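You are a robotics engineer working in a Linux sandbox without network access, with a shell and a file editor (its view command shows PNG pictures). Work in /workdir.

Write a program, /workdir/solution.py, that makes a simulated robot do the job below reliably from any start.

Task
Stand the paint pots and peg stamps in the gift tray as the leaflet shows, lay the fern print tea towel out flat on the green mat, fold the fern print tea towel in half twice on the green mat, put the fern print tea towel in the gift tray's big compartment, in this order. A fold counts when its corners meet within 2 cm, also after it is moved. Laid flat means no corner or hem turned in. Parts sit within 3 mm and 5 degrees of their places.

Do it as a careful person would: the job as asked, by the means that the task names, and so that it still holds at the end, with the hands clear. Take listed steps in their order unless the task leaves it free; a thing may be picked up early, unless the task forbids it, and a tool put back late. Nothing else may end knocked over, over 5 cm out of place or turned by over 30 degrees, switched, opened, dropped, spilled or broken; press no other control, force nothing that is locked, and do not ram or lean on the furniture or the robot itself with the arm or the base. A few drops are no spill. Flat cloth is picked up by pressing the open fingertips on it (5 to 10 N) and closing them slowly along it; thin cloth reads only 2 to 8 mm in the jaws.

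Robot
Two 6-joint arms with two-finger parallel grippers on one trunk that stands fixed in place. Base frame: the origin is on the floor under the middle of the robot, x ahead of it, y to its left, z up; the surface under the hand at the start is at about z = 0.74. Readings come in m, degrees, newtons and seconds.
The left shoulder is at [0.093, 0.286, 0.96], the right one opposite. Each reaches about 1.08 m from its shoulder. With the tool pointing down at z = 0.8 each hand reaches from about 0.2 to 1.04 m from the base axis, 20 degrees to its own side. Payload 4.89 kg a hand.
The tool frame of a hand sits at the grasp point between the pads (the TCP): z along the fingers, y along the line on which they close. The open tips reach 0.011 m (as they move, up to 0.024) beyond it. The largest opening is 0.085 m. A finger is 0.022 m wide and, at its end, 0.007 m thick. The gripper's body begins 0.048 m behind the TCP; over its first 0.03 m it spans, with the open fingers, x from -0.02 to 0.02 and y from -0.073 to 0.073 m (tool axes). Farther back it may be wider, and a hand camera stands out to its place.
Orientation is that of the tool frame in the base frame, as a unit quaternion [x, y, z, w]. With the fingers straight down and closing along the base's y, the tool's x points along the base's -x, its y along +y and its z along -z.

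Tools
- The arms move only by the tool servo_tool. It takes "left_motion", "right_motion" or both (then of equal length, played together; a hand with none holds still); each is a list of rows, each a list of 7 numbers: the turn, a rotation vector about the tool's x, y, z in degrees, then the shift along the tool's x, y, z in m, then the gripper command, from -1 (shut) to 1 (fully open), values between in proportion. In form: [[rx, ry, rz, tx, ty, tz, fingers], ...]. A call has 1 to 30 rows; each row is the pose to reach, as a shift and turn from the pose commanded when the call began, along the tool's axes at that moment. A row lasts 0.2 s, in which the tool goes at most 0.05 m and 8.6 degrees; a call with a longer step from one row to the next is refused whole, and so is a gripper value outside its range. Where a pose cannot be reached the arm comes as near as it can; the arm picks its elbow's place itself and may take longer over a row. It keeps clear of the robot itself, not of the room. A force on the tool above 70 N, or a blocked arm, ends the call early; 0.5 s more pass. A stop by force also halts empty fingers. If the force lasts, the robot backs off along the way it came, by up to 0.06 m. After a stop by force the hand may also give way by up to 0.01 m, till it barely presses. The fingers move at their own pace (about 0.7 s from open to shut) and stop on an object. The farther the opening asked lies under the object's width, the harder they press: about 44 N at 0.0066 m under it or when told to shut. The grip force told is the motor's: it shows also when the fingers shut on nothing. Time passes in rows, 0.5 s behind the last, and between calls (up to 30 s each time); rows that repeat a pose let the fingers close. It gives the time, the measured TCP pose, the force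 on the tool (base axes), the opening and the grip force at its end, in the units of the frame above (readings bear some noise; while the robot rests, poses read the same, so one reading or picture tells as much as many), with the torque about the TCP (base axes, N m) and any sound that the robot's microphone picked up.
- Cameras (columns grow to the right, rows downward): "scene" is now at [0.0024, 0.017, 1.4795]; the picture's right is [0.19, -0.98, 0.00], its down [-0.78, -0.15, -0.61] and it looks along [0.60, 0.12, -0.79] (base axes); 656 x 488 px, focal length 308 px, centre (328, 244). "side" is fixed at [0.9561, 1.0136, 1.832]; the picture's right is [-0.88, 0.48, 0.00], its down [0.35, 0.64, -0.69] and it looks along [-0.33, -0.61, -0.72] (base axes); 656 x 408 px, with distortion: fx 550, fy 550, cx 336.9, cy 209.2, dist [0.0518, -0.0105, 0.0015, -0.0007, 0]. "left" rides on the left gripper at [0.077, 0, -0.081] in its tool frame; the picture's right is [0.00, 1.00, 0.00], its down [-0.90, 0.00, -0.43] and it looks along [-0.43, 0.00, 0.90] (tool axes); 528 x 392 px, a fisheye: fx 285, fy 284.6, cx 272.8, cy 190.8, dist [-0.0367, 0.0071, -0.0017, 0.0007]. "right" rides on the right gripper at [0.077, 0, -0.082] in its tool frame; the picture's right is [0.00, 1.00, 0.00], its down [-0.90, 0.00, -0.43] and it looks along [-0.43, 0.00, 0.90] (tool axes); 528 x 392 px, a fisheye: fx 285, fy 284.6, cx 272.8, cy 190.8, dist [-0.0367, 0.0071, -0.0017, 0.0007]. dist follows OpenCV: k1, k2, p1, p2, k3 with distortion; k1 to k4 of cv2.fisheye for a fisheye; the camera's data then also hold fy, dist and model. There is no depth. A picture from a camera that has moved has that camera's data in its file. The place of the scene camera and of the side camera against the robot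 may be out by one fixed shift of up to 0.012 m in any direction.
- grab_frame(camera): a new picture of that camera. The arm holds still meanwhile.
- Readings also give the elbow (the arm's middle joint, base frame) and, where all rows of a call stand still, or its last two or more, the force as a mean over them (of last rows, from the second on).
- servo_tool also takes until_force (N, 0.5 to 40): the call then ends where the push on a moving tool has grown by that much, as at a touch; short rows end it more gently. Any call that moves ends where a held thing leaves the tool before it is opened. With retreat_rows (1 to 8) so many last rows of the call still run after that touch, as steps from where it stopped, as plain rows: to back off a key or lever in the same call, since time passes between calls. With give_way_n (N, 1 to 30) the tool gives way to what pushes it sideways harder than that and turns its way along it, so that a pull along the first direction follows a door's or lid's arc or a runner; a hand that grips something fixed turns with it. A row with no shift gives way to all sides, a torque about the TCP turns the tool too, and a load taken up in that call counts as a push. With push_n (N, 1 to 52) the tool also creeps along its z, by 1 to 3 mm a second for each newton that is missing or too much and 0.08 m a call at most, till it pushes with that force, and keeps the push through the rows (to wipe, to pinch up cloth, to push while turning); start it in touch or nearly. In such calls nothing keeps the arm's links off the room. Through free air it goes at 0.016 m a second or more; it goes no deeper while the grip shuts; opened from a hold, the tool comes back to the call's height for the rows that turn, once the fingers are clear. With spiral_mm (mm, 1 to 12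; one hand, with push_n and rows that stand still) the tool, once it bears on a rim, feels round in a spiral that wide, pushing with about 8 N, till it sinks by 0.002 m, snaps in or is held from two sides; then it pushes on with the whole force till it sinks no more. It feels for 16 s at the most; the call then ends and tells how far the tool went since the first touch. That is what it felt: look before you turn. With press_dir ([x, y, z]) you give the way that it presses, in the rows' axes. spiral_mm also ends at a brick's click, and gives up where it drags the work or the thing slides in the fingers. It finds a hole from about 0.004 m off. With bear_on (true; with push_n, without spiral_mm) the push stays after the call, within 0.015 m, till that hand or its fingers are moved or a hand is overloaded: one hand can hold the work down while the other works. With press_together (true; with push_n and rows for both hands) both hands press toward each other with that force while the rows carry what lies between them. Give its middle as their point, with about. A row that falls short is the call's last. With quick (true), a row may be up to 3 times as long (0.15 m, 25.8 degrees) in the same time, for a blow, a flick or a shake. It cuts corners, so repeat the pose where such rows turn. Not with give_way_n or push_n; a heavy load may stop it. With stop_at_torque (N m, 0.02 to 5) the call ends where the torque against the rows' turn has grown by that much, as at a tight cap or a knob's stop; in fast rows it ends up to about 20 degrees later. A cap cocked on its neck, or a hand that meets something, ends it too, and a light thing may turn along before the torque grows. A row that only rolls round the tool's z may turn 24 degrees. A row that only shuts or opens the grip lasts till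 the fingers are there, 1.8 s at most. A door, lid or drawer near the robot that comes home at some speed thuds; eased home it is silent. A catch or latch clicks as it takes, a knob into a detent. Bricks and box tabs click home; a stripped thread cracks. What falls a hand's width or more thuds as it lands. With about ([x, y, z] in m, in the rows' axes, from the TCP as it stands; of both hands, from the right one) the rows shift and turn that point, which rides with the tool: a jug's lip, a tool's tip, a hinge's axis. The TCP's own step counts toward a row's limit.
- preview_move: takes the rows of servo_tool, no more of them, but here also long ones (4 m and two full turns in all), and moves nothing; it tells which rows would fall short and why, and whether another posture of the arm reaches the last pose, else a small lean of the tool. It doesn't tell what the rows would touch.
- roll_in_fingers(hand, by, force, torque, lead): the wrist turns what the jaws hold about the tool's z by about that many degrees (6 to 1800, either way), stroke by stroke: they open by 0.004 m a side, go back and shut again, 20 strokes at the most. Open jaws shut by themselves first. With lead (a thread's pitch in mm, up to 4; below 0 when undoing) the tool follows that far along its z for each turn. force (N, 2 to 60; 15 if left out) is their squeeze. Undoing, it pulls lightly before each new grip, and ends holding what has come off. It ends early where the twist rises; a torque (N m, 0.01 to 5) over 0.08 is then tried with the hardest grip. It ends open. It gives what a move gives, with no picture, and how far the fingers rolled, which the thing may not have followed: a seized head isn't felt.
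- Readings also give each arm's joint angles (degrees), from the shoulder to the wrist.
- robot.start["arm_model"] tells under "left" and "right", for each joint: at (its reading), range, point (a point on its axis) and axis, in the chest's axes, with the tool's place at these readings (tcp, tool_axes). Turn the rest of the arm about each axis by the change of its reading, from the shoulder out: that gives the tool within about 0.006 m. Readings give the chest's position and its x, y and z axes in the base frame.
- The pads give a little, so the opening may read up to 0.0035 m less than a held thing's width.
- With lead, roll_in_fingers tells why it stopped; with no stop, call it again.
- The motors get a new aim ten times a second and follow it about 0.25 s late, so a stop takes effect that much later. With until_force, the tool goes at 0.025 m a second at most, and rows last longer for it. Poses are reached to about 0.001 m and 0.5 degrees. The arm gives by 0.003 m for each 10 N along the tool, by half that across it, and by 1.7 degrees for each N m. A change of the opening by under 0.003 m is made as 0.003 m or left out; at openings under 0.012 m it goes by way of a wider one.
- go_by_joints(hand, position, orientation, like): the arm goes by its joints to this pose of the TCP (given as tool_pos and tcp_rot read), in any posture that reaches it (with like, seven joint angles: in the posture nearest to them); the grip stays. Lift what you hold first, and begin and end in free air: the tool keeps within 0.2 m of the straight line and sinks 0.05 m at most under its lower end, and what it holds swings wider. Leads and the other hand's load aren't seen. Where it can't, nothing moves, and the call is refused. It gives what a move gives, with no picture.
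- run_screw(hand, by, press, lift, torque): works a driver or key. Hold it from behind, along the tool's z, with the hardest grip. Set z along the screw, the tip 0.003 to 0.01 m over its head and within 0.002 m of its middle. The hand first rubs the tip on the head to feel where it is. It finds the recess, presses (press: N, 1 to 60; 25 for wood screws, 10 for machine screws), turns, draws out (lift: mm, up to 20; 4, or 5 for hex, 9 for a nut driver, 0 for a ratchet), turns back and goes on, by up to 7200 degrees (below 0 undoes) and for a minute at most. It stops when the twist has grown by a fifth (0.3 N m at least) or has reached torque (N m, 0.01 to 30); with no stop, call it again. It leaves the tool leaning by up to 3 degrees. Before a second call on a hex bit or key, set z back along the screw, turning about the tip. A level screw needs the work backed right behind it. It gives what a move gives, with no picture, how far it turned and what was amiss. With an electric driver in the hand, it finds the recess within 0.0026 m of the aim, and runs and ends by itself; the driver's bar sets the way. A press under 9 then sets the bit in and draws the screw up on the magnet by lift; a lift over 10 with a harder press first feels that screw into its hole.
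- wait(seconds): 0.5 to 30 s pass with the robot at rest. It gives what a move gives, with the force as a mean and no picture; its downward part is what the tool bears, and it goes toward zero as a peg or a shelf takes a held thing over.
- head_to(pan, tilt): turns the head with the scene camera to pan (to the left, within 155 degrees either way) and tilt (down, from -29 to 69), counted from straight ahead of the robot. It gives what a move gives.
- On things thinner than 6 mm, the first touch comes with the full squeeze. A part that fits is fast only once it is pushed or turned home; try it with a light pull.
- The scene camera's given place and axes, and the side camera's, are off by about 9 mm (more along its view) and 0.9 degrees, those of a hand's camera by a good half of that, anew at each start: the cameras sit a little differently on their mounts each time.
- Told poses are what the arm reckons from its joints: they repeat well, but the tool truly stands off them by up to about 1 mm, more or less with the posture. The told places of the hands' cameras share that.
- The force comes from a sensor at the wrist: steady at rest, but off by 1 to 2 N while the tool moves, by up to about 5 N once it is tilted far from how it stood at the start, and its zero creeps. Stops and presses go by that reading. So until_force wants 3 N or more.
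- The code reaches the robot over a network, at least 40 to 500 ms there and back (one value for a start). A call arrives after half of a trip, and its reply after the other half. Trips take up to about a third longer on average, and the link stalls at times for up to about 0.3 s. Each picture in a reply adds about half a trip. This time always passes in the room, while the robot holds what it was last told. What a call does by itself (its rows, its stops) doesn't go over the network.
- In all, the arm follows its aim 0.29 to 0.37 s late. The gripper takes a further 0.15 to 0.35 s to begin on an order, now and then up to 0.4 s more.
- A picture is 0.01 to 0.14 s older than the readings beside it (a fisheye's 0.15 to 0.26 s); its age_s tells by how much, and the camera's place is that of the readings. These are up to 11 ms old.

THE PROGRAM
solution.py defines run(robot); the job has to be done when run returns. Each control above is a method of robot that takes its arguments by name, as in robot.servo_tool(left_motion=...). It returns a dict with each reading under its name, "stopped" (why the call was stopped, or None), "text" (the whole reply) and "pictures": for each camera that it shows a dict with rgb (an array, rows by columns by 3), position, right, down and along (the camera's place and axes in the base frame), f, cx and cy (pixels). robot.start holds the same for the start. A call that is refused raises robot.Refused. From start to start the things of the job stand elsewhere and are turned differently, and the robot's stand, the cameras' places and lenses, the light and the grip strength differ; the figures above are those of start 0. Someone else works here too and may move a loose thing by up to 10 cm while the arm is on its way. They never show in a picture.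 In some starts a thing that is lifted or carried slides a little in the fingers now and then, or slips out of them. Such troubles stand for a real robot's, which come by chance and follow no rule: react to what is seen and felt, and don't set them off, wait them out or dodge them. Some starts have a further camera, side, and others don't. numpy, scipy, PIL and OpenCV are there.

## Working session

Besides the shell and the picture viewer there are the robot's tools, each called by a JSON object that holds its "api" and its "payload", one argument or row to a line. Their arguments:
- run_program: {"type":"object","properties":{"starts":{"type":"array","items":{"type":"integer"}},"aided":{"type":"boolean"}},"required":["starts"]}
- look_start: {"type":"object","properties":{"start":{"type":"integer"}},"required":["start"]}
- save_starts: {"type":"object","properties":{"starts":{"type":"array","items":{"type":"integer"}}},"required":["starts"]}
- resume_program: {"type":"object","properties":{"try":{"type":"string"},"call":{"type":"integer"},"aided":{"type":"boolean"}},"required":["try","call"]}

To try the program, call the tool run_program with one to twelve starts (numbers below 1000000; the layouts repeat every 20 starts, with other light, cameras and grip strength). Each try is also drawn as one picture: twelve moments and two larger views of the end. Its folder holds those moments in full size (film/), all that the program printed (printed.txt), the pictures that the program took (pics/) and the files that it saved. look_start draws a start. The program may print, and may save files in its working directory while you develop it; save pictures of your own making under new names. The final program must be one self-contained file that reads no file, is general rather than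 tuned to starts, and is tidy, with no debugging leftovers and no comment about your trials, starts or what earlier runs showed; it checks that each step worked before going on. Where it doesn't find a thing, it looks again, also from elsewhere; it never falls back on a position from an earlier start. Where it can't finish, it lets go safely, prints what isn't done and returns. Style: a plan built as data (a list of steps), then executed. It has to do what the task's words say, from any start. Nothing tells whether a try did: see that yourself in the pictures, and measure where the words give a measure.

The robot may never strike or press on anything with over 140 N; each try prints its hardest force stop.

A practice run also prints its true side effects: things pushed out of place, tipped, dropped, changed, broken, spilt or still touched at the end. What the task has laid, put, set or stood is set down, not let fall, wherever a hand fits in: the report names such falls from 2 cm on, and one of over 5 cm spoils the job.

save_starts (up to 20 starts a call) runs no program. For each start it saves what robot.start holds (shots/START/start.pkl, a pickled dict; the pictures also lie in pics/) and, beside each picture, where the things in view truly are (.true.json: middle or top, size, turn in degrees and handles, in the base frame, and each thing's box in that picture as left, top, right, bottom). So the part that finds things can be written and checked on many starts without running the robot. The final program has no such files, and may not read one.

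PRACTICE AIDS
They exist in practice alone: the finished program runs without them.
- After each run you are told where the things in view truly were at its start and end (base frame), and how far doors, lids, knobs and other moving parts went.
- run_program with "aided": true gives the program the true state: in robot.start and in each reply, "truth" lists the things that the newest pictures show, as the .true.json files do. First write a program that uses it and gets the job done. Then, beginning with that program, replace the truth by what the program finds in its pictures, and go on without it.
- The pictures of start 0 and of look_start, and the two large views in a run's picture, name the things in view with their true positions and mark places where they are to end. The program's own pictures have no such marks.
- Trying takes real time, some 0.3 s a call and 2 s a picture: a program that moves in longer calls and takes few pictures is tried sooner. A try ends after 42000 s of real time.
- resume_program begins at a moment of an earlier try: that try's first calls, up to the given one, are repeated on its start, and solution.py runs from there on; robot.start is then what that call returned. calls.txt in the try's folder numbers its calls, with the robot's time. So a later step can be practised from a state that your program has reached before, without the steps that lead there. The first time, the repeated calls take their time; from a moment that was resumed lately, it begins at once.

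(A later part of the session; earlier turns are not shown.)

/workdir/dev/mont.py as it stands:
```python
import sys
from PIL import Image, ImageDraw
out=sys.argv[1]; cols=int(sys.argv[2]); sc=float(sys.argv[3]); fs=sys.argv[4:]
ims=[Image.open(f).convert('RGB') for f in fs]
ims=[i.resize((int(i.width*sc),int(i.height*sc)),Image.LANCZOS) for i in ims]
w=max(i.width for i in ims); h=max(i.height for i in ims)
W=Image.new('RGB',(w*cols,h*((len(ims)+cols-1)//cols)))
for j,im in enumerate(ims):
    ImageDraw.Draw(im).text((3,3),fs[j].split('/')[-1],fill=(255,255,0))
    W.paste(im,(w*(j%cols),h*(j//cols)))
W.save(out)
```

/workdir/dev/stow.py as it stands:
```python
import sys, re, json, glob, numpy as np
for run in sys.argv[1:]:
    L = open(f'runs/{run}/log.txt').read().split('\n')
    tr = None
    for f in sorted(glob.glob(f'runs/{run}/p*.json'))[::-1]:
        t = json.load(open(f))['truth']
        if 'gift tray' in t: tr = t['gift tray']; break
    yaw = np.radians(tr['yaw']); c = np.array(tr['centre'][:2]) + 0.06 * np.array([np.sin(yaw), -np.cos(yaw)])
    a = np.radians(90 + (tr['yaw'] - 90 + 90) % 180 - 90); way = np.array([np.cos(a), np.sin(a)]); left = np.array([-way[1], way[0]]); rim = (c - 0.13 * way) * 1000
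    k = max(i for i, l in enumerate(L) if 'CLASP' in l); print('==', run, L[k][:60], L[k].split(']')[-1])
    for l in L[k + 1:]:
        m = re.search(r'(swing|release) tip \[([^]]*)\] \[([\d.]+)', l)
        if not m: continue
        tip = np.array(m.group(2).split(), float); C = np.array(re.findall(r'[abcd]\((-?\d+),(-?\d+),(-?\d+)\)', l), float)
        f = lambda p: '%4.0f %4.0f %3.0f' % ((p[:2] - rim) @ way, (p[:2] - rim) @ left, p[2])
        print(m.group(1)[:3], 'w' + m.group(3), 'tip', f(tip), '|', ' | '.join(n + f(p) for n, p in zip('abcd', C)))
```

{"api": "run_program", "payload": {
  "starts": [89,93,95,83,96,81,84,87,90,98],
  "aided": true
}}

```text
start 89: the program ran to its end; ended at 665 s after 374 calls; force stops 0; side effects: none; picture: runs/074_start89/film.png
truly, at the start (base frame, m): gift tray middle [0.792, 0.438, 0.754], turned -167.0 degrees; teal fabric paint pot middle [0.762, -0.37, 0.771], turned -98.0 degrees; yellow fabric paint pot middle [0.628, -0.432, 0.771], turned -98.0 degrees; pink fabric paint pot middle [0.652, -0.273, 0.758], turned 174.0 degrees; blue fabric paint pot middle [0.816, -0.458, 0.771], turned -98.0 degrees; green peg stamp middle [0.742, -0.459, 0.771], turned 49.0 degrees; red peg stamp middle [0.827, -0.378, 0.771], turned 122.0 degrees; black peg stamp middle [0.701, -0.361, 0.771], turned 162.0 degrees; fern print tea towel middle [0.766, -0.076, 0.76], its own corners [[0.873, -0.03, 0.748], [0.808, -0.119, 0.741], [0.696, -0.162, 0.741], [0.703, 0.059, 0.741]], 24% lying open; green mat top [0.725, -0.03, 0.74], turned -90.0 degrees; gift tray's big compartment top [0.779, 0.497, 0.745], turned -167.0 degrees; small parts board middle [0.727, -0.405, 0.744], turned -98.0 degrees
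truly, at the end (base frame, m): gift tray middle [0.792, 0.438, 0.754], turned -167.0 degrees; teal fabric paint pot middle [0.762, -0.37, 0.771], turned -98.0 degrees; yellow fabric paint pot middle [0.628, -0.432, 0.771], turned -98.0 degrees; pink fabric paint pot middle [0.702, -0.281, 0.758], turned -9.0 degrees; blue fabric paint pot middle [0.816, -0.458, 0.771], turned -98.0 degrees; green peg stamp middle [0.742, -0.459, 0.771], turned 49.0 degrees; red peg stamp middle [0.827, -0.378, 0.771], turned 122.0 degrees; black peg stamp middle [0.701, -0.361, 0.771], turned 162.0 degrees; fern print tea towel middle [0.779, 0.497, 0.75], its own corners [[0.691, 0.406, 0.746], [0.693, 0.408, 0.748], [0.691, 0.412, 0.755], [0.697, 0.411, 0.746]], 23% lying open; green mat top [0.725, -0.03, 0.74], turned -90.0 degrees; gift tray's big compartment top [0.779, 0.497, 0.745], turned -167.0 degrees; small parts board middle [0.727, -0.405, 0.744], turned -98.0 degrees
flat 446.0 1
first ab 431 cd 435 bc 18 da 6 ac 439 bd 427
second ab 3 cd 10 bc 8 da 4 ac 11 bd 4
turn_round ab 4 cd 14 bc 8 da 6 ac 12 bd 7
stow ab 3 cd 11 bc 8 da 8 ac 11 bd 5
t 664.9 real 2384

start 93: the program ran to its end; ended at 852 s after 439 calls; force stops 0; side effects: gift towel is still touched; picture: runs/074_start93/film.png
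truly, at the start (base frame, m): gift tray middle [0.581, 0.391, 0.754], turned -178.0 degrees; teal fabric paint pot middle [0.615, -0.35, 0.771], turned -90.0 degrees; yellow fabric paint pot middle [0.467, -0.427, 0.771], turned -171.0 degrees; pink fabric paint pot middle [0.409, -0.327, 0.758], turned 93.0 degrees; blue fabric paint pot middle [0.634, -0.424, 0.771], turned -102.0 degrees; green peg stamp middle [0.553, -0.43, 0.771], turned 90.0 degrees; red peg stamp middle [0.68, -0.35, 0.771], turned 130.0 degrees; black peg stamp middle [0.553, -0.35, 0.771], turned 170.0 degrees; fern print tea towel middle [0.616, -0.076, 0.76], its own corners [[0.723, -0.03, 0.748], [0.658, -0.119, 0.741], [0.546, -0.162, 0.741], [0.553, 0.059, 0.741]], 24% lying open; green mat top [0.575, -0.03, 0.74], turned -90.0 degrees; gift tray's big compartment top [0.579, 0.451, 0.745], turned -178.0 degrees; small parts board middle [0.585, -0.39, 0.744], turned -90.0 degrees; gift set leaflet middle [0.901, -0.066, 0.873], turned -95.0 degrees
truly, at the end (base frame, m): gift tray middle [0.581, 0.391, 0.754], turned -178.0 degrees; teal fabric paint pot middle [0.615, -0.35, 0.771], turned -90.0 degrees; yellow fabric paint pot middle [0.467, -0.427, 0.771], turned -171.0 degrees; pink fabric paint pot middle [0.409, -0.327, 0.758], turned 93.0 degrees; blue fabric paint pot middle [0.634, -0.424, 0.771], turned -102.0 degrees; green peg stamp middle [0.553, -0.43, 0.771], turned 90.0 degrees; red peg stamp middle [0.68, -0.35, 0.771], turned 130.0 degrees; black peg stamp middle [0.553, -0.35, 0.771], turned 170.0 degrees; fern print tea towel middle [0.578, 0.017, 0.819], its own corners [[0.632, -0.216, 0.905], [0.602, 0.099, 0.755], [0.563, 0.235, 0.907], [0.574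, -0.053, 0.742]], 22% lying open; green mat top [0.575, -0.03, 0.74], turned -90.0 degrees; gift tray's big compartment top [0.579, 0.451, 0.745], turned -178.0 degrees; small parts board middle [0.585, -0.39, 0.744], turned -90.0 degrees; gift set leaflet middle [0.901, -0.066, 0.873], turned -95.0 degrees
the fingers didn't get hold of the towel; looking again
CRASH RuntimeError: CAPPED
t 851.8 real 2809

start 95: the program ran to its end; ended at 648 s after 366 calls; force stops 0; side effects: none; picture: runs/074_start95/film.png
truly, at the start (base frame, m): gift tray middle [0.541, 0.496, 0.754], turned -178.0 degrees; teal fabric paint pot middle [0.617, -0.233, 0.771], turned -92.0 degrees; yellow fabric paint pot middle [0.475, -0.291, 0.771], turned 63.0 degrees; pink fabric paint pot middle [0.475, -0.391, 0.758], turned -179.0 degrees; blue fabric paint pot middle [0.651, -0.35, 0.771], turned 94.0 degrees; green peg stamp middle [0.555, -0.329, 0.771], turned 77.0 degrees; red peg stamp middle [0.682, -0.234, 0.771], turned 128.0 degrees; black peg stamp middle [0.558, -0.245, 0.771], turned 150.0 degrees; fern print tea towel middle [0.616, 0.024, 0.76], its own corners [[0.723, 0.07, 0.748], [0.658, -0.019, 0.741], [0.546, -0.062, 0.741], [0.553, 0.159, 0.741]], 24% lying open; green mat top [0.575, 0.07, 0.74], turned -90.0 degrees; gift tray's big compartment top [0.539, 0.556, 0.745], turned -178.0 degrees; small parts board middle [0.586, -0.272, 0.744], turned -92.0 degrees
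truly, at the end (base frame, m): gift tray middle [0.541, 0.496, 0.754], turned -178.0 degrees; teal fabric paint pot middle [0.617, -0.233, 0.771], turned -92.0 degrees; yellow fabric paint pot middle [0.475, -0.291, 0.771], turned 63.0 degrees; pink fabric paint pot middle [0.475, -0.391, 0.758], turned -179.0 degrees; blue fabric paint pot middle [0.651, -0.35, 0.771], turned 94.0 degrees; green peg stamp middle [0.555, -0.329, 0.771], turned 77.0 degrees; red peg stamp middle [0.682, -0.234, 0.771], turned 128.0 degrees; black peg stamp middle [0.558, -0.245, 0.771], turned 150.0 degrees; fern print tea towel middle [0.537, 0.567, 0.752], its own corners [[0.633, 0.603, 0.746], [0.636, 0.619, 0.746], [0.643, 0.635, 0.755], [0.58, 0.569, 0.746]], 24% lying open; green mat top [0.575, 0.07, 0.74], turned -90.0 degrees; gift tray's big compartment top [0.539, 0.556, 0.745], turned -178.0 degrees; small parts board middle [0.586, -0.272, 0.744], turned -92.0 degrees
the towel isn't in the fingers; looking again
flat 436.9 1
first ab 432 cd 433 bc 19 da 10 ac 436 bd 429
second ab 4 cd 5 bc 4 da 5 ac 7 bd 4
turn_round ab 5 cd 15 bc 7 da 9 ac 12 bd 9
stow ab 16 cd 92 bc 20 da 63 ac 35 bd 75
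t 647.5 real 2325

start 83: the program ran to its end; ended at 677 s after 368 calls; force stops 0; side effects: none; picture: runs/074_start83/film.png
truly, at the start (base frame, m): gift tray middle [0.825, 0.397, 0.754], turned 77.0 degrees; teal fabric paint pot middle [0.816, -0.381, 0.771], turned 148.0 degrees; yellow fabric paint pot middle [0.669, -0.448, 0.771], turned -160.0 degrees; pink fabric paint pot middle [0.606, -0.352, 0.758], turned -85.0 degrees; blue fabric paint pot middle [0.883, -0.424, 0.771], turned -89.0 degrees; green peg stamp middle [0.818, -0.463, 0.771], turned -152.0 degrees; red peg stamp middle [0.882, -0.344, 0.771], turned 131.0 degrees; black peg stamp middle [0.748, -0.386, 0.771], turned -92.0 degrees; fern print tea towel middle [0.816, -0.076, 0.76], its own corners [[0.923, -0.03, 0.748], [0.858, -0.119, 0.741], [0.746, -0.162, 0.741], [0.753, 0.059, 0.741]], 24% lying open; green mat top [0.775, -0.03, 0.74], turned -90.0 degrees; gift tray's big compartment top [0.884, 0.383, 0.745], turned 77.0 degrees
truly, at the end (base frame, m): gift tray middle [0.825, 0.397, 0.754], turned 77.0 degrees; teal fabric paint pot middle [0.816, -0.381, 0.771], turned 148.0 degrees; yellow fabric paint pot middle [0.669, -0.448, 0.771], turned -160.0 degrees; pink fabric paint pot middle [0.606, -0.352, 0.758], turned -85.0 degrees; blue fabric paint pot middle [0.883, -0.424, 0.771], turned -89.0 degrees; green peg stamp middle [0.818, -0.463, 0.771], turned -152.0 degrees; red peg stamp middle [0.882, -0.344, 0.771], turned 131.0 degrees; black peg stamp middle [0.748, -0.386, 0.771], turned -92.0 degrees; fern print tea towel middle [0.887, 0.382, 0.75], its own corners [[0.858, 0.494, 0.746], [0.835, 0.496, 0.753], [0.836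, 0.502, 0.747], [0.831, 0.495, 0.746]], 26% lying open; green mat top [0.775, -0.03, 0.74], turned -90.0 degrees; gift tray's big compartment top [0.884, 0.383, 0.745], turned 77.0 degrees; small parts board middle [0.787, -0.385, 0.744], turned -89.0 degrees
the fingers didn't get hold of the towel; looking again
flat 457.1 1
first ab 437 cd 434 bc 10 da 24 ac 438 bd 433
second ab 23 cd 7 bc 12 da 24 ac 20 bd 11
turn_round ab 24 cd 7 bc 13 da 24 ac 20 bd 12
stow ab 24 cd 9 bc 9 da 27 ac 23 bd 8
t 676.7 real 2237

start 96: the program ran to its end; ended at 707 s after 430 calls; force stops 0; side effects: none; picture: runs/074_start96/film.png
truly, at the start (base frame, m): gift tray middle [0.744, 0.445, 0.754], turned 140.0 degrees; teal fabric paint pot middle [0.715, -0.35, 0.771], turned -90.0 degrees; yellow fabric paint pot middle [0.624, -0.426, 0.771], turned -98.0 degrees; pink fabric paint pot middle [0.509, -0.315, 0.758], turned 94.0 degrees; blue fabric paint pot middle [0.753, -0.445, 0.771], turned -170.0 degrees; green peg stamp middle [0.693, -0.436, 0.771], turned 154.0 degrees; red peg stamp middle [0.78, -0.35, 0.771], turned 130.0 degrees; black peg stamp middle [0.654, -0.334, 0.771], turned 167.0 degrees; fern print tea towel middle [0.716, -0.076, 0.76], its own corners [[0.823, -0.03, 0.748], [0.758, -0.119, 0.741], [0.646, -0.162, 0.741], [0.653, 0.059, 0.741]], 24% lying open; green mat top [0.675, -0.03, 0.74], turned -90.0 degrees; gift tray's big compartment top [0.783, 0.491, 0.745], turned 140.0 degrees; small parts board middle [0.685, -0.39, 0.744], turned -90.0 degrees
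truly, at the end (base frame, m): gift tray middle [0.744, 0.445, 0.754], turned 140.0 degrees; teal fabric paint pot middle [0.715, -0.35, 0.771], turned -90.0 degrees; yellow fabric paint pot middle [0.624, -0.426, 0.771], turned -98.0 degrees; pink fabric paint pot middle [0.509, -0.315, 0.758], turned 94.0 degrees; blue fabric paint pot middle [0.753, -0.445, 0.771], turned -170.0 degrees; green peg stamp middle [0.693, -0.436, 0.771], turned 154.0 degrees; red peg stamp middle [0.78, -0.35, 0.771], turned 130.0 degrees; black peg stamp middle [0.654, -0.334, 0.771], turned 167.0 degrees; fern print tea towel middle [0.786, 0.491, 0.751], its own corners [[0.663, 0.505, 0.747], [0.662, 0.511, 0.749], [0.664, 0.509, 0.759], [0.667, 0.504, 0.746]], 23% lying open; green mat top [0.675, -0.03, 0.74], turned -90.0 degrees; gift tray's big compartment top [0.783, 0.491, 0.745], turned 140.0 degrees; small parts board middle [0.685, -0.39, 0.744], turned -90.0 degrees
flat 506.4 2
first ab 432 cd 431 bc 20 da 4 ac 431 bd 432
second ab 7 cd 15 bc 12 da 2 ac 14 bd 6
turn_round ab 7 cd 18 bc 11 da 6 ac 14 bd 10
stow ab 6 cd 14 bc 10 da 4 ac 13 bd 9
t 706.8 real 2411

start 81: the program ran to its end; ended at 851 s after 390 calls; force stops 0; side effects: gift towel is still touched; picture: runs/074_start81/film.png
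truly, at the start (base frame, m): gift tray middle [0.741, 0.354, 0.754], turned -82.0 degrees; teal fabric paint pot middle [0.872, -0.479, 0.771], turned -79.0 degrees; yellow fabric paint pot middle [0.606, -0.507, 0.758], turned 84.0 degrees; pink fabric paint pot middle [0.614, -0.401, 0.758], turned -90.0 degrees; blue fabric paint pot middle [0.802, -0.499, 0.771], turned 179.0 degrees; green peg stamp middle [0.753, -0.48, 0.771], turned 90.0 degrees; red peg stamp middle [0.877, -0.412, 0.771], turned -120.0 degrees; black peg stamp middle [0.776, -0.392, 0.771], turned -137.0 degrees; fern print tea towel middle [0.816, -0.126, 0.76], its own corners [[0.923, -0.08, 0.748], [0.858, -0.169, 0.741], [0.746, -0.212, 0.741], [0.753, 0.009, 0.741]], 24% lying open; green mat top [0.775, -0.08, 0.74], turned -90.0 degrees; gift tray's big compartment top [0.682, 0.346, 0.745], turned -82.0 degrees
truly, at the end (base frame, m): gift tray middle [0.741, 0.354, 0.754], turned -82.0 degrees; teal fabric paint pot middle [0.872, -0.479, 0.771], turned -79.0 degrees; yellow fabric paint pot middle [0.606, -0.507, 0.758], turned 84.0 degrees; pink fabric paint pot middle [0.614, -0.401, 0.758], turned -90.0 degrees; blue fabric paint pot middle [0.802, -0.499, 0.771], turned 179.0 degrees; green peg stamp middle [0.753, -0.48, 0.771], turned 90.0 degrees; red peg stamp middle [0.877, -0.412, 0.771], turned -120.0 degrees; black peg stamp middle [0.776, -0.392, 0.771], turned -137.0 degrees; fern print tea towel middle [0.732, -0.062, 0.742], its own corners [[0.864, 0.167, 0.74], [0.876, -0.268, 0.74], [0.594, -0.282, 0.753], [0.589, 0.107, 0.758]], 95% lying open; green mat top [0.775, -0.08, 0.74], turned -90.0 degrees; gift tray's big compartment top [0.682, 0.346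, 0.745], turned -82.0 degrees; small parts board middle [0.785, -0.44, 0.744], turned -90.0 degrees; gift set leaflet middle [1.137, -0.027, 0.873], turned -80.0 degrees
a hand didn't get there with the towel; looking again
no corner of the towel is within reach; looking again
the fingers didn't get hold of the towel; looking again
CRASH RuntimeError: CAPPED
t 850.4 real 3120

start 84: the program ran to its end; ended at 504 s after 303 calls; force stops 0; side effects: none; picture: runs/074_start84/film.png
truly, at the start (base frame, m): gift tray middle [0.587, 0.496, 0.754], turned -75.0 degrees; teal fabric paint pot middle [0.572, -0.236, 0.771], turned -7.0 degrees; yellow fabric paint pot middle [0.462, -0.217, 0.771], turned -4.0 degrees; pink fabric paint pot middle [0.615, -0.414, 0.758], turned -3.0 degrees; blue fabric paint pot middle [0.68, -0.33, 0.771], turned -90.0 degrees; green peg stamp middle [0.564, -0.349, 0.771], turned -86.0 degrees; red peg stamp middle [0.68, -0.25, 0.771], turned 130.0 degrees; black peg stamp middle [0.611, -0.308, 0.771], turned -166.0 degrees; fern print tea towel middle [0.616, 0.024, 0.76], its own corners [[0.723, 0.07, 0.748], [0.658, -0.019, 0.741], [0.546, -0.062, 0.741], [0.553, 0.159, 0.741]], 24% lying open; green mat top [0.575, 0.07, 0.74], turned -90.0 degrees; gift tray's big compartment top [0.529, 0.48, 0.745], turned -75.0 degrees; small parts board middle [0.585, -0.29, 0.744], turned -90.0 degrees; gift set leaflet middle [0.93, 0.107, 0.873], turned -89.0 degrees
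truly, at the end (base frame, m): gift tray middle [0.587, 0.496, 0.754], turned -75.0 degrees; teal fabric paint pot middle [0.572, -0.236, 0.771], turned -7.0 degrees; yellow fabric paint pot middle [0.462, -0.217, 0.771], turned -4.0 degrees; pink fabric paint pot middle [0.615, -0.414, 0.758], turned -3.0 degrees; blue fabric paint pot middle [0.68, -0.33, 0.771], turned -90.0 degrees; green peg stamp middle [0.564, -0.349, 0.771], turned -86.0 degrees; red peg stamp middle [0.68, -0.25, 0.771], turned 130.0 degrees; black peg stamp middle [0.611, -0.308, 0.771], turned -166.0 degrees; fern print tea towel middle [0.528, 0.48, 0.749], its own corners [[0.44, 0.558, 0.746], [0.434, 0.566, 0.753], [0.43, 0.563, 0.751], [0.435, 0.562, 0.749]], 26% lying open; green mat top [0.575, 0.07, 0.74], turned -90.0 degrees; gift tray's big compartment top [0.529, 0.48, 0.745], turned -75.0 degrees; small parts board middle [0.585, -0.29, 0.744], turned -90.0 degrees
the fingers didn't get hold of the towel; looking again
flat 293.6 1
first ab 433 cd 433 bc 9 da 8 ac 430 bd 436
second ab 10 cd 4 bc 7 da 7 ac 10 bd 8
turn_round ab 13 cd 4 bc 8 da 9 ac 12 bd 5
stow ab 12 cd 5 bc 5 da 7 ac 12 bd 6
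t 504.1 real 1619

start 87: the program ran to its end; ended at 663 s after 348 calls; force stops 0; side effects: none; picture: runs/074_start87/film.png
truly, at the start (base frame, m): gift tray middle [0.734, 0.566, 0.754], turned 127.0 degrees; teal fabric paint pot middle [0.715, -0.302, 0.771], turned -99.0 degrees; yellow fabric paint pot middle [0.58, -0.334, 0.771], turned -135.0 degrees; pink fabric paint pot middle [0.577, -0.232, 0.771], turned -84.0 degrees; blue fabric paint pot middle [0.761, -0.367, 0.771], turned 17.0 degrees; green peg stamp middle [0.657, -0.354, 0.771], turned -16.0 degrees; red peg stamp middle [0.761, -0.235, 0.771], turned -138.0 degrees; black peg stamp middle [0.656, -0.263, 0.771], turned 1.0 degrees; fern print tea towel middle [0.668, 0.006, 0.758], its own corners [[0.771, 0.07, 0.753], [0.707, -0.028, 0.741], [0.635, -0.099, 0.741], [0.66, 0.118, 0.765]], 26% lying open; green mat top [0.675, 0.07, 0.74], turned -90.0 degrees; gift tray's big compartment top [0.782, 0.601, 0.745], turned 127.0 degrees; small parts board middle [0.685, -0.29, 0.744], turned -90.0 degrees
truly, at the end (base frame, m): gift tray middle [0.734, 0.566, 0.754], turned 127.0 degrees; teal fabric paint pot middle [0.715, -0.302, 0.771], turned -99.0 degrees; yellow fabric paint pot middle [0.58, -0.334, 0.771], turned -135.0 degrees; pink fabric paint pot middle [0.577, -0.232, 0.771], turned -84.0 degrees; blue fabric paint pot middle [0.761, -0.367, 0.771], turned 17.0 degrees; green peg stamp middle [0.657, -0.354, 0.771], turned -16.0 degrees; red peg stamp middle [0.761, -0.235, 0.771], turned -138.0 degrees; black peg stamp middle [0.656, -0.263, 0.771], turned 1.0 degrees; fern print tea towel middle [0.779, 0.599, 0.75], its own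 corners [[0.662, 0.64, 0.746], [0.662, 0.642, 0.746], [0.661, 0.645, 0.756], [0.671, 0.643, 0.746]], 26% lying open; green mat top [0.675, 0.07, 0.74], turned -90.0 degrees; gift tray's big compartment top [0.782, 0.601, 0.745], turned 127.0 degrees; small parts board middle [0.685, -0.29, 0.744], turned -90.0 degrees
flat 435.3 1
first ab 432 cd 432 bc 20 da 7 ac 434 bd 430
second ab 2 cd 12 bc 10 da 6 ac 12 bd 7
turn_round ab 2 cd 16 bc 11 da 8 ac 11 bd 8
stow ab 2 cd 14 bc 10 da 9 ac 11 bd 9
t 662.8 real 2111

start 90: the program ran to its end; ended at 555 s after 286 calls; force stops 0; side effects: none; picture: runs/074_start90/film.png
truly, at the start (base frame, m): gift tray middle [0.739, 0.5, 0.754], turned 75.0 degrees; teal fabric paint pot middle [0.663, -0.291, 0.771], turned -103.0 degrees; yellow fabric paint pot middle [0.514, -0.197, 0.758], turned -167.0 degrees; pink fabric paint pot middle [0.456, -0.307, 0.758], turned 104.0 degrees; blue fabric paint pot middle [0.722, -0.367, 0.771], turned -60.0 degrees; green peg stamp middle [0.61, -0.352, 0.771], turned 98.0 degrees; red peg stamp middle [0.729, -0.295, 0.771], turned -90.0 degrees; black peg stamp middle [0.6, -0.272, 0.771], turned 178.0 degrees; fern print tea towel middle [0.666, 0.024, 0.76], its own corners [[0.773, 0.07, 0.748], [0.708, -0.019, 0.741], [0.596, -0.062, 0.741], [0.603, 0.159, 0.741]], 24% lying open; green mat top [0.625, 0.07, 0.74], turned -90.0 degrees; gift tray's big compartment top [0.797, 0.485, 0.745], turned 75.0 degrees; small parts board middle [0.637, -0.308, 0.744], turned -82.0 degrees
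truly, at the end (base frame, m): gift tray middle [0.739, 0.5, 0.754], turned 75.0 degrees; teal fabric paint pot middle [0.663, -0.291, 0.771], turned -103.0 degrees; yellow fabric paint pot middle [0.514, -0.197, 0.758], turned -167.0 degrees; pink fabric paint pot middle [0.456, -0.307, 0.758], turned 104.0 degrees; blue fabric paint pot middle [0.722, -0.367, 0.771], turned -60.0 degrees; green peg stamp middle [0.61, -0.352, 0.771], turned 98.0 degrees; red peg stamp middle [0.729, -0.295, 0.771], turned -90.0 degrees; black peg stamp middle [0.6, -0.272, 0.771], turned 178.0 degrees; fern print tea towel middle [0.8, 0.495, 0.751], its own corners [[0.769, 0.559, 0.757], [0.756, 0.608, 0.761], [0.776, 0.574, 0.746], [0.77, 0.564, 0.746]], 25% lying open; green mat top [0.625, 0.07, 0.74], turned -90.0 degrees; gift tray's big compartment top [0.797, 0.485, 0.745], turned 75.0 degrees; small parts board middle [0.637, -0.308, 0.744], turned -82.0 degrees; gift set leaflet middle [0.978, 0.102, 0.873], turned -93.0 degrees
flat 312.0 1
first ab 433 cd 436 bc 18 da 7 ac 430 bd 439
second ab 10 cd 3 bc 10 da 6 ac 7 bd 11
turn_round ab 12 cd 3 bc 12 da 6 ac 6 bd 13
stow ab 51 cd 12 bc 42 da 12 ac 20 bd 49
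t 554.2 real 1681

start 98: the program ran to its end; ended at 518 s after 303 calls; force stops 0; side effects: none; picture: runs/074_start98/film.png
truly, at the start (base frame, m): gift tray middle [0.708, 0.36, 0.754], turned -86.0 degrees; teal fabric paint pot middle [0.715, -0.4, 0.771], turned -90.0 degrees; yellow fabric paint pot middle [0.598, -0.47, 0.771], turned -37.0 degrees; pink fabric paint pot middle [0.511, -0.397, 0.758], turned -92.0 degrees; blue fabric paint pot middle [0.718, -0.452, 0.771], turned 87.0 degrees; green peg stamp middle [0.691, -0.508, 0.771], turned -92.0 degrees; red peg stamp middle [0.78, -0.4, 0.771], turned 130.0 degrees; black peg stamp middle [0.653, -0.4, 0.771], turned 170.0 degrees; fern print tea towel middle [0.67, -0.13, 0.759], its own corners [[0.783, -0.069, 0.755], [0.721, -0.169, 0.741], [0.631, -0.229, 0.741], [0.614, -0.003, 0.741]], 26% lying open; green mat top [0.675, -0.08, 0.74], turned -90.0 degrees; gift tray's big compartment top [0.649, 0.356, 0.745], turned -86.0 degrees; small parts board middle [0.685, -0.44, 0.744], turned -90.0 degrees
truly, at the end (base frame, m): gift tray middle [0.708, 0.36, 0.754], turned -86.0 degrees; teal fabric paint pot middle [0.715, -0.4, 0.771], turned -90.0 degrees; yellow fabric paint pot middle [0.598, -0.47, 0.771], turned -37.0 degrees; pink fabric paint pot middle [0.511, -0.397, 0.758], turned -92.0 degrees; blue fabric paint pot middle [0.718, -0.452, 0.771], turned 87.0 degrees; green peg stamp middle [0.691, -0.508, 0.771], turned -92.0 degrees; red peg stamp middle [0.78, -0.4, 0.771], turned 130.0 degrees; black peg stamp middle [0.653, -0.4, 0.771], turned 170.0 degrees; fern print tea towel middle [0.646, 0.354, 0.749], its own corners [[0.575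, 0.446, 0.746], [0.571, 0.454, 0.75], [0.566, 0.452, 0.749], [0.57, 0.454, 0.747]], 26% lying open; green mat top [0.675, -0.08, 0.74], turned -90.0 degrees; gift tray's big compartment top [0.649, 0.356, 0.745], turned -86.0 degrees; small parts board middle [0.685, -0.44, 0.744], turned -90.0 degrees
the fingers didn't get hold of the towel; looking again
flat 307.6 1
first ab 433 cd 432 bc 8 da 6 ac 428 bd 437
second ab 5 cd 7 bc 7 da 5 ac 9 bd 4
turn_round ab 8 cd 8 bc 7 da 6 ac 10 bd 5
stow ab 10 cd 5 bc 5 da 9 ac 11 bd 3
t 518.1 real 1507
```

```bash
cd /workdir; cp -r src /tmp/src_074; for s in 95 90 89 84 87; do python dev/stow.py 074_start$s | cut -c1-150; grep "FOLD" runs/074_start$s/log.txt | sed -n 3p | sed 's/.*\] a(/a(/'; done; F=""; for s in 95 90 83 89 84 96; do d=runs/074_start$s; F="$F $(ls $d/p*_left.png | tail -2 | head -1)"; done; for s in 95 90 89; do d=runs/074_start$s; p=$(grep -B3 "CLASP" $d/log.txt | grep "pic.*left" | tail -1 | awk '{print $NF}'); F="$F $d/$p.png"; done;  python dev/mont.py dev/m.png 3 1 $F
```

```text
== 074_start95 [ 611.8 c341] CLASP [0.0051, 0.03] ['d [68, 29, -11]', 'c [1  a(309,-60,4) b(312,-56,6) c(308,-57,22) d(313,-55,-3)
swi w3.9 tip  -67 -536  93 | a-121 -571  69 | b-110 -570  82 | c-111 -591 102 | d-115 -568  64
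swi w3.9 tip   11 -539 263 | a -43 -543 241 | b -28 -556 253 | c -32 -593 277 | d -41 -535 238
swi w3.9 tip -150   -0 263 | a -96    1 243 | b-113   14 255 | c-107   57 278 | d-100   -8 239
swi w3.9 tip -145   -0 198 | a -91    2 178 | b-109   14 190 | c-102   57 212 | d -95   -6 173
swi w3.9 tip  -40   -0 158 | a  16   10 136 | b   1   17 149 | c   8   49 168 | d  10    3 129
swi w3.9 tip   40   -0  80 | a  75   33  47 | b  71   36  55 | c  76   64  83 | d  66   30  38
swi w3.9 tip  140   -0  45 | a 171   45  14 | b 169   47  20 | c 175   64  48 | d 120   15   6
swi w3.9 tip  208   -0  21 | a 225   43   6 | b 229   59   6 | c 236   72  36 | d 171   12   6
rel w24.2 tip  248   -0  78 | a 226   44   6 | b 229   60   6 | c 237   75  15 | d 172   12   6
a(317,-65,-18) b(319,-62,-14) c(316,-59,-8) d(324,-61,-21)
== 074_start90 [ 515.4 c261] CLASP [0.0125, 0.0304] ['a [57, 29, -1]', 'b [  a(368,-66,-12) b(387,-73,45) c(363,-71,19) d(364,-71,-9)
swi w12.2 tip -446  246  96 | a-499  274  84 | b-512  232 132 | c-502  266 101 | d-505  272  85
swi w12.2 tip -426  171 263 | a-483  191 248 | b-490  153 299 | c-486  190 274 | d-489  194 254
swi w6.7 tip -150    0 263 | a-107   18 228 | b-114   58 263 | c-109   29 249 | d-102   23 238
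swi w6.7 tip -145    0 198 | a-101   20 164 | b-107   57 199 | c-103   29 184 | d -96   23 173
swi w6.7 tip  -40    0 158 | a   5   10 126 | b  -3   58 159 | c   2   28 145 | d  11   18 137
swi w6.7 tip   40    0  80 | a  77   28  42 | b  78   54  75 | c  75   31  60 | d  80   30  49
swi w6.7 tip  140    0  45 | a 170   44   7 | b 175   53  36 | c 171   36  21 | d 172   41  13
swi w6.7 tip  209    0  21 | a 195   45  17 | b 239   60  28 | c 211   43   6 | d 199   46   6
rel w23.7 tip  249    1  79 | a 195   46  17 | b 239   72  21 | c 211   43   6 | d 200   47   6
a(378,-78,-10) b(371,-77,0) c(374,-82,-10) d(376,-84,-10)
== 074_start89 [ 628.5 c349] CLASP [0.0053, 0.03] ['d [62, 21, -7]', 'a [11  a(470,-46,8) b(473,-43,10) c(474,-40,16) d(471,-39,-1)
swi w4.2 tip -238 -401  92 | a-282 -457  94 | b-273 -453  97 | c-265 -461 107 | d-283 -439  76
swi w4.2 tip -163 -419 263 | a-200 -479 273 | b-194 -478 271 | c-187 -481 281 | d-196 -478 265
swi w4.2 tip  411   -1 262 | a 387  -67 272 | b 394  -65 270 | c 402  -66 279 | d 392  -66 264
swi w4.2 tip  405   -0 198 | a 381  -67 207 | b 387  -64 205 | c 395  -66 214 | d 386  -66 199
swi w4.2 tip  300   -0 158 | a 271  -63 168 | b 279  -62 164 | c 289  -65 175 | d 268  -58 154
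swi w4.2 tip  220    0  80 | a 191  -65  82 | b 199  -59  84 | c 209  -65  97 | d 191  -54  65
swi w4.2 tip  120    0  45 | a  94  -67  46 | b 100  -62  50 | c 108  -64  60 | d  96  -56  31
swi w4.2 tip   51   -0  21 | a  27  -67  22 | b  31  -63  26 | c  37  -64  36 | d  32  -63  14
rel w23.9 tip   11   -0  78 | a  24  -68   6 | b  27  -67   8 | c  26  -63  15 | d  31  -65   6
a(476,-48,-8) b(477,-46,-5) c(475,-42,2) d(480,-44,-11)
== 074_start84 [ 473.1 c278] CLASP [0.006, 0.0303] ['a [66, 20, -8]', 'c [1  a(322,-73,-1) b(317,-73,18) c(317,-79,15) d(320,-75,7)
swi w3.9 tip -297  288  94 | a-342  338  84 | b-345  335 105 | c-352  341  99 | d-346  339  92
swi w3.9 tip -317  214 263 | a-324  269 253 | b-347  262 268 | c-344  274 261 | d-333  268 256
swi w3.9 tip -150    0 263 | a-101   25 257 | b-114   48 273 | c-103   50 265 | d-105   36 256
swi w3.9 tip -145   -0 198 | a -96   28 192 | b-110   48 208 | c-100   52 200 | d-100   38 191
swi w3.9 tip  -40   -0 158 | a   7   32 150 | b  -4   49 169 | c   6   52 161 | d   4   40 153
swi w3.9 tip   40   -0  80 | a  68   59  73 | b  68   62  89 | c  69   69  85 | d  67   65  80
swi w3.9 tip  140    0  45 | a 160   64  43 | b 163   67  59 | c 164   73  55 | d 159   69  51
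swi w3.9 tip  209    0  21 | a 226   65  21 | b 230   66  37 | c 230   73  33 | d 226   70  29
rel w24.0 tip  249    0  78 | a 228   66   6 | b 237   70  13 | c 235   74  11 | d 233   70   9
a(330,-76,-9) b(321,-75,0) c(322,-82,-3) d(324,-78,-3)
== 074_start87 [ 624.7 c323] CLASP [0.0051, 0.0304] ['d [65, 20, -10]', 'c   a(419,-81,6) b(418,-79,8) c(420,-78,23) d(419,-72,2)
swi w3.9 tip -162  624  93 | a-190  692  89 | b-196  691  96 | c-199  687 104 | d-183  684  84
swi w3.9 tip -209  562 263 | a-229  629 263 | b-242  628 265 | c-246  624 274 | d-208  617 250
swi w3.9 tip -150   -0 263 | a-110   58 263 | b-118   67 264 | c-124   69 272 | d-106   34 250
swi w3.9 tip -145   -0 198 | a-105   58 199 | b-112   67 199 | c-120   69 207 | d-102   33 185
swi w3.9 tip  -40   -0 158 | a   0   57 159 | b  -6   66 158 | c -12   67 167 | d   4   32 144
swi w3.9 tip   40   -0  80 | a  69   69  77 | b  69   70  79 | c  65   69  89 | d  66   60  75
swi w3.9 tip  140    0  45 | a 165   71  42 | b 166   70  44 | c 163   70  56 | d 163   62  39
swi w3.9 tip  209    0  21 | a 231   73  19 | b 232   71  21 | c 231   71  33 | d 229   62  15
rel w24.2 tip  249   -0  78 | a 232   73   6 | b 234   72   6 | c 237   71  16 | d 229   64   6
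a(425,-82,-2) b(423,-82,-2) c(421,-78,8) d(426,-76,-7)
```

View /workdir/dev/m.png

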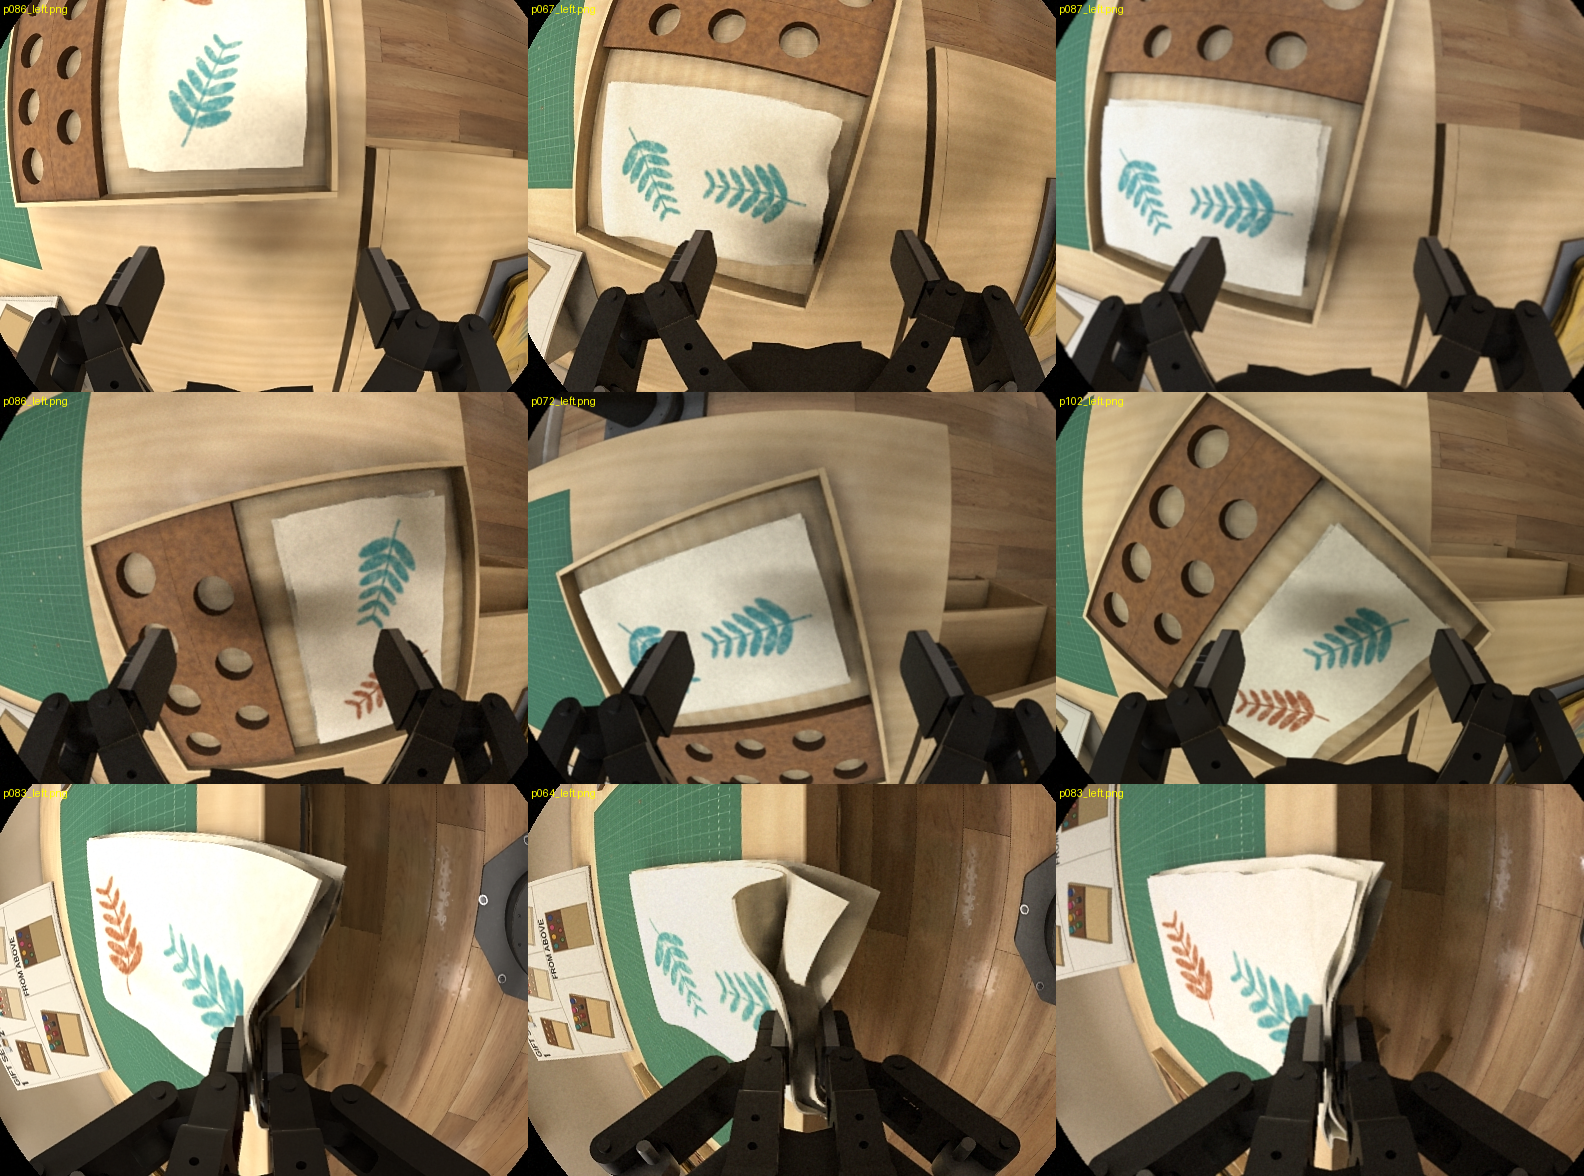

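```bash
cd /workdir && grep "STATE" runs/074_start83/log.txt | cut -c18-230; awk '/STATE/{s=""} {s=s"\n"$0} /FOLD/{print s; exit}' runs/074_start83/log.txt | grep "pinch\|swing\|release" | cut -c18-190; for s in 93 81 89 95 83 96 87; do python dev/fs.py runs/074_start$s | sed 's/|c[0-9]* /|/g; s/RuntimeError: CAPPED//g' | cut -c1-800; done
```

```text
STATE  a[FL] in9 z10 b[FR] in7 z1 c[NR] in-18 z18 d[NL] in-3 z1 sides [435, 284, 412, 290] open 0.92 mid [744. -26.] | [278.9 297.8 403.2 437.8] [ 4.6 12.7  9.8  2.3]
STATE  a[FL] in3 z7 b[FR] in6 z1 c[NR] in-1 z7 d[NL] in3 z1 sides [426, 293, 434, 296] open 0.98 mid [764. -36.] | [291.5 294.3 437.3 438.2] [1.2 6.1 3.8 3.2]
STATE  a[FL] in3 z3 b[FR] in2 z1 c[NR] in-2 z6 d[NL] in2 z1 sides [432, 297, 432, 298] open 0.98 mid [784. -36.] | [293.7 295.9 434.1 440.4] [1.1 3.  4.7 2.3]
STATE  a[FL] in2 z3 b[FR] in3 z1 c[NR] in1 z5 d[NL] in3 z1 sides [430, 298, 435, 298] open 0.99 mid [765. -36.] | [296.  296.4 437.9 440.3] [2.4 2.8 3.4 2.2]
STATE  a[FL] in2 z3 b[FR] in2 z1 c[NR] in-0 z5 d[NL] in2 z1 sides [430, 298, 435, 298] open 0.99 mid [764. -36.] | [294.9 295.4 437.  439.1] [1.8 3.6 3.2 2.2]
ch left [762. 167.] yaw 89 tilt 0 w 0.0027 took 22 d [-16, 116, 0]
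ch right [ 767.2 -240. ] yaw 89 tilt 0 w 0.0027 took 22 b [13, -116, 1]
 swing tip [761.2 166.4  25.4] [2.7, 2.7] a(875,179,3) b(881,-254,1) c(653,-254,5) d(647,182,1)
 swing tip [761.9 168.6 152.6] [2.7, 2.7] a(770,179,33) b(767,-254,32) c(761,-253,32) d(758,183,32)
 swing tip [505.4 176.  152.5] [2.7, 2.7] a(524,187,34) b(511,-246,32) c(506,-245,32) d(512,190,32)
 swing tip [505.4 175.9  25.1] [2.7, 2.7] a(514,186,-94) b(504,-247,-95) c(499,-246,-95) d(502,190,-95)
 swing tip [712.8 176.   17.9] [2.7, 2.7] a(604,189,2) b(605,-249,4) c(599,-245,9) d(597,188,3)
 swing tip [737.7 176.2 157.4] [2.7, 2.7] a(750,187,39) b(743,-245,37) c(738,-246,38) d(735,190,37)
 swing tip [967.8 198.3 157.4] [2.7, 2.7] a(981,197,44) b(546,198,36) c(548,202,39) d(984,208,42)
 swing tip [967.8 196.3 132.5] [2.7, 2.7] a(982,189,19) b(546,198,11) c(548,203,14) d(984,200,17)
 swing tip [967.7 101.5  98.6] [2.7, 2.7] a(981,144,4) b(547,152,1) c(551,167,5) d(985,156,1)
 swing tip [967.6  43.4  36.2] [2.7, 2.7] a(982,130,1) b(548,148,5) c(552,156,9) d(986,147,2)
 swing tip [967.7  25.2  18.2] [2.7, 2.7] a(984,120,1) b(549,138,4) c(551,142,10) d(986,138,2)
 swing tip [943.7  21.2  13. ] [2.7, 2.7] a(964,110,1) b(530,136,-4) c(529,138,6) d(962,133,1)
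 release tip [901.4  -8.4  60.4] [25.6, 25.6] a(967,104,1) b(531,135,-4) c(530,137,6) d(964,128,1)
074_start93: |o01 .24 L4d hang |o02 .39 R2b diag s414> |o03 .52 R3c L4d hem  s314< |o04 .70 R3c hang |o05 .38 L3a diag s490> |o06 .43 L40d R40c |o07 .44 R2b hang |o08 .33 L3b diag s364> |o09 .65 R3a hem  s332< |o10 .88 (385 252 392 245) R3d L3c LAY s328> |o11 .93 (433 275 360 253) L2b R2a LAY s356< |o12 .97 (424 283 401 246) |o13 1.00 (425 291 406 262) |o14 1.00 (432 293 402 268) |o15 1.00 (431 294 406 266) L2b R3a LAY s364> |o16 .86 (420 218 408 189) R2a L3b LAY s361> |o17 .81 R3a L4b LAY s346> |o18 .82 L2c hang |o19 .42 R3a diag 
074_start81: |o01 .24 L7d hang |o02 .35 R2b diag s379> |o03 .65 L3a hem  s403< |o04 .54 L2d hang !slip hang |o05 .18 R3b diag s490> |o06 .20 hang |o07 .27 L5a diag s307 hang |o08 .35 R10c diag s465> |o09 .54 R40b L40a |o10 .53 R4c hang |o11 .28 L10a diag s452> |o12 .31 R4c hang |o13 .33 L3a diag s417> |o14 .49 R2b hem  s396< |o15 .55 L4a hang |o16 .31 R3c diag s440> |o17 .50 R3c L2d hem  s358< |o18 .95 (435 281 389 282)  
074_start89: |o01 .24 L3d hang |o02 .36 R3b diag s377> |o03 .68 L2a hem  s438> |o04 .22 R3d hem  s261< |o05 .17 L3d hang |o06 .42 R7b diag s406> |o07 .57 L3a hem  s390< |o08 .87 (398 182 434 293) R2c L2d LAY s362> |o09 .99 (415 268 415 289) |o10 1.01 (410 275 431 295) |o11 1.01 (428 289 428 296) |o12 1.00 (428 289 428 296) L3d R3b s411 |o13 .47 F[18 6]REJ clasp[0.003,0.003]['c[4,-1,-15]','c[-112,5,-14]']a(904,94,4)b(482,92,16)c(481,89,15)d(900,92,1) |o14 .24 F[3 10 8 4 11 4]REJ F[4 14 8 6 12 7]REJ |o15 .23 clasp[0.0053,0.03]['d[62,21,-7]','a[113,402,232]']a(470,-46,8)b(473,-43,10)c(474,-40,16)d(471,-39,-1) F[3 11 8 8 11 5]REJ
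074_start95: |o01 .24 L9d hang |o02 .26 R2b diag !empty hang |o03 .32 R4b diag s374> |o04 .53 L2a hem  s376< |o05 .58 L2d hang |o06 .40 R4b diag s490> |o07 .53 L3a hem  s376< |o08 .96 (403 249 435 292) R3c L3d LAY s347> |o09 .99 (433 290 430 288) |o10 1.00 (430 295 430 296) |o11 1.01 (432 298 429 297) |o12 1.01 (432 298 429 297) L4d R3c s407 |o13 .45 F[19 10]REJ clasp[0.0035,0.0035]['c[6,-1,-26]','c[-109,0,-24]']a(752,60,9)b(328,56,24)c(326,50,25)d(749,55,1) |o14 .25 F[4 5 4 5 7 4]REJ F[5 15 7 9 12 9]REJ |o15 .24 clasp[0.0051,0.03]['d[68,29,-11]','c[124,295,222]']a(309,-60,4)b(312,-56,6)c(308,-57,22)d(313,-55,-3) F[16 92 20 63 35 75]REJ
074_start83: |o01 .24 L4d hang |o02 .34 R40b |o03 .34 R2b diag s448> |o04 .60 R3c L4d hem  s291< |o05 .61 R2b hang |o06 .48 L2d diag s490> |o07 .55 R3c hem  s359< |o08 .94 (435 284 412 290) R3b L2a LAY s361> |o09 1.00 (426 293 434 296) |o10 1.01 (432 297 432 298) |o11 1.02 (430 298 435 298) |o12 1.01 (430 298 435 298) L3d R3b s411 |o13 .51 F[10 24]REJ clasp[0.0032,0.0023]['b[6,-1,-6]','b[-126,3,-6]']a(962,104,1)b(537,131,10)c(531,135,19)d(959,128,1) |o14 .27 F[23 7 12 24 20 11]REJ F[24 7 13 24 20 12]REJ |o15 .26 clasp[0.0053,0.0304]['a[51,11,-16]','b[104,428,220]']a(524,-3,13)b(530,-22,16)c(520,-22,15)d(525,-26,8) F[24 9 9 27 23 8]REJ
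074_start96: |o01 .24 L4d hang |o02 .30 R4b diag s386> |o03 .58 L3a hem  s386< |o04 .56 L2d hang |o05 .47 R3b diag s490> |o06 .56 L3a hem  s366< |o07 .93 (408 283 434 281) R2c L2d LAY s352> |o08 .98 (433 286 421 294) |o09 1.00 (432 289 429 294) |o10 .98 (424 289 424 296) |o11 .99 (429 289 425 296) R2c L3d LAY s347> |o12 1.00 (432 289 433 293) |o13 1.01 (428 293 433 297) |o14 1.00 (431 291 432 299) |o15 1.00 (431 291 432 299) L3d R3b s410 |o16 .46 F[20 4]REJ clasp[0.0024,0.0032]['c[7,-1,-23]','c[-113,2,-23]']a(851,61,4)b(426,57,26)c(427,55,23)d(852,58,1) |o17 .23 F[7 15 12 2 14 6]REJ F[7 18 11 6 14 10]REJ |o18 .23 clasp[0.0052,0.0304]['b[60,16,-18]','c[109,382,212]']a(422,-73,6)b(417,-66,10)c(426,-68,28)d(421,-69,3) F[6 14 10 4 13 9]REJ
074_start87: |o01 .26 L3d hang |o02 .34 R3b diag s361> |o03 .55 L2a hem  s400< |o04 .51 L2d hang |o05 .37 R2b diag s490> |o06 .56 L3a hem  s353< |o07 .90 (385 284 435 287) R2c L3d LAY s362> |o08 1.00 (428 286 433 284) |o09 1.01 (426 290 434 294) |o10 1.01 (428 289 433 296) |o11 1.01 (428 289 433 296) L3a R2b s408 |o12 .49 F[20 7]REJ clasp[0.0031,0.0027]['c[3,0,-22]','c[-115,1,-22]']a(852,60,6)b(428,55,24)c(427,49,23)d(850,55,2) |o13 .26 F[2 12 10 6 12 7]REJ F[2 16 11 8 11 8]REJ |o14 .26 clasp[0.0051,0.0304]['d[65,20,-10]','c[112,270,218]']a(419,-81,6)b(418,-79,8)c(420,-78,23)d(419,-72,2) F[2 14 10 9 11 9]REJ
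```

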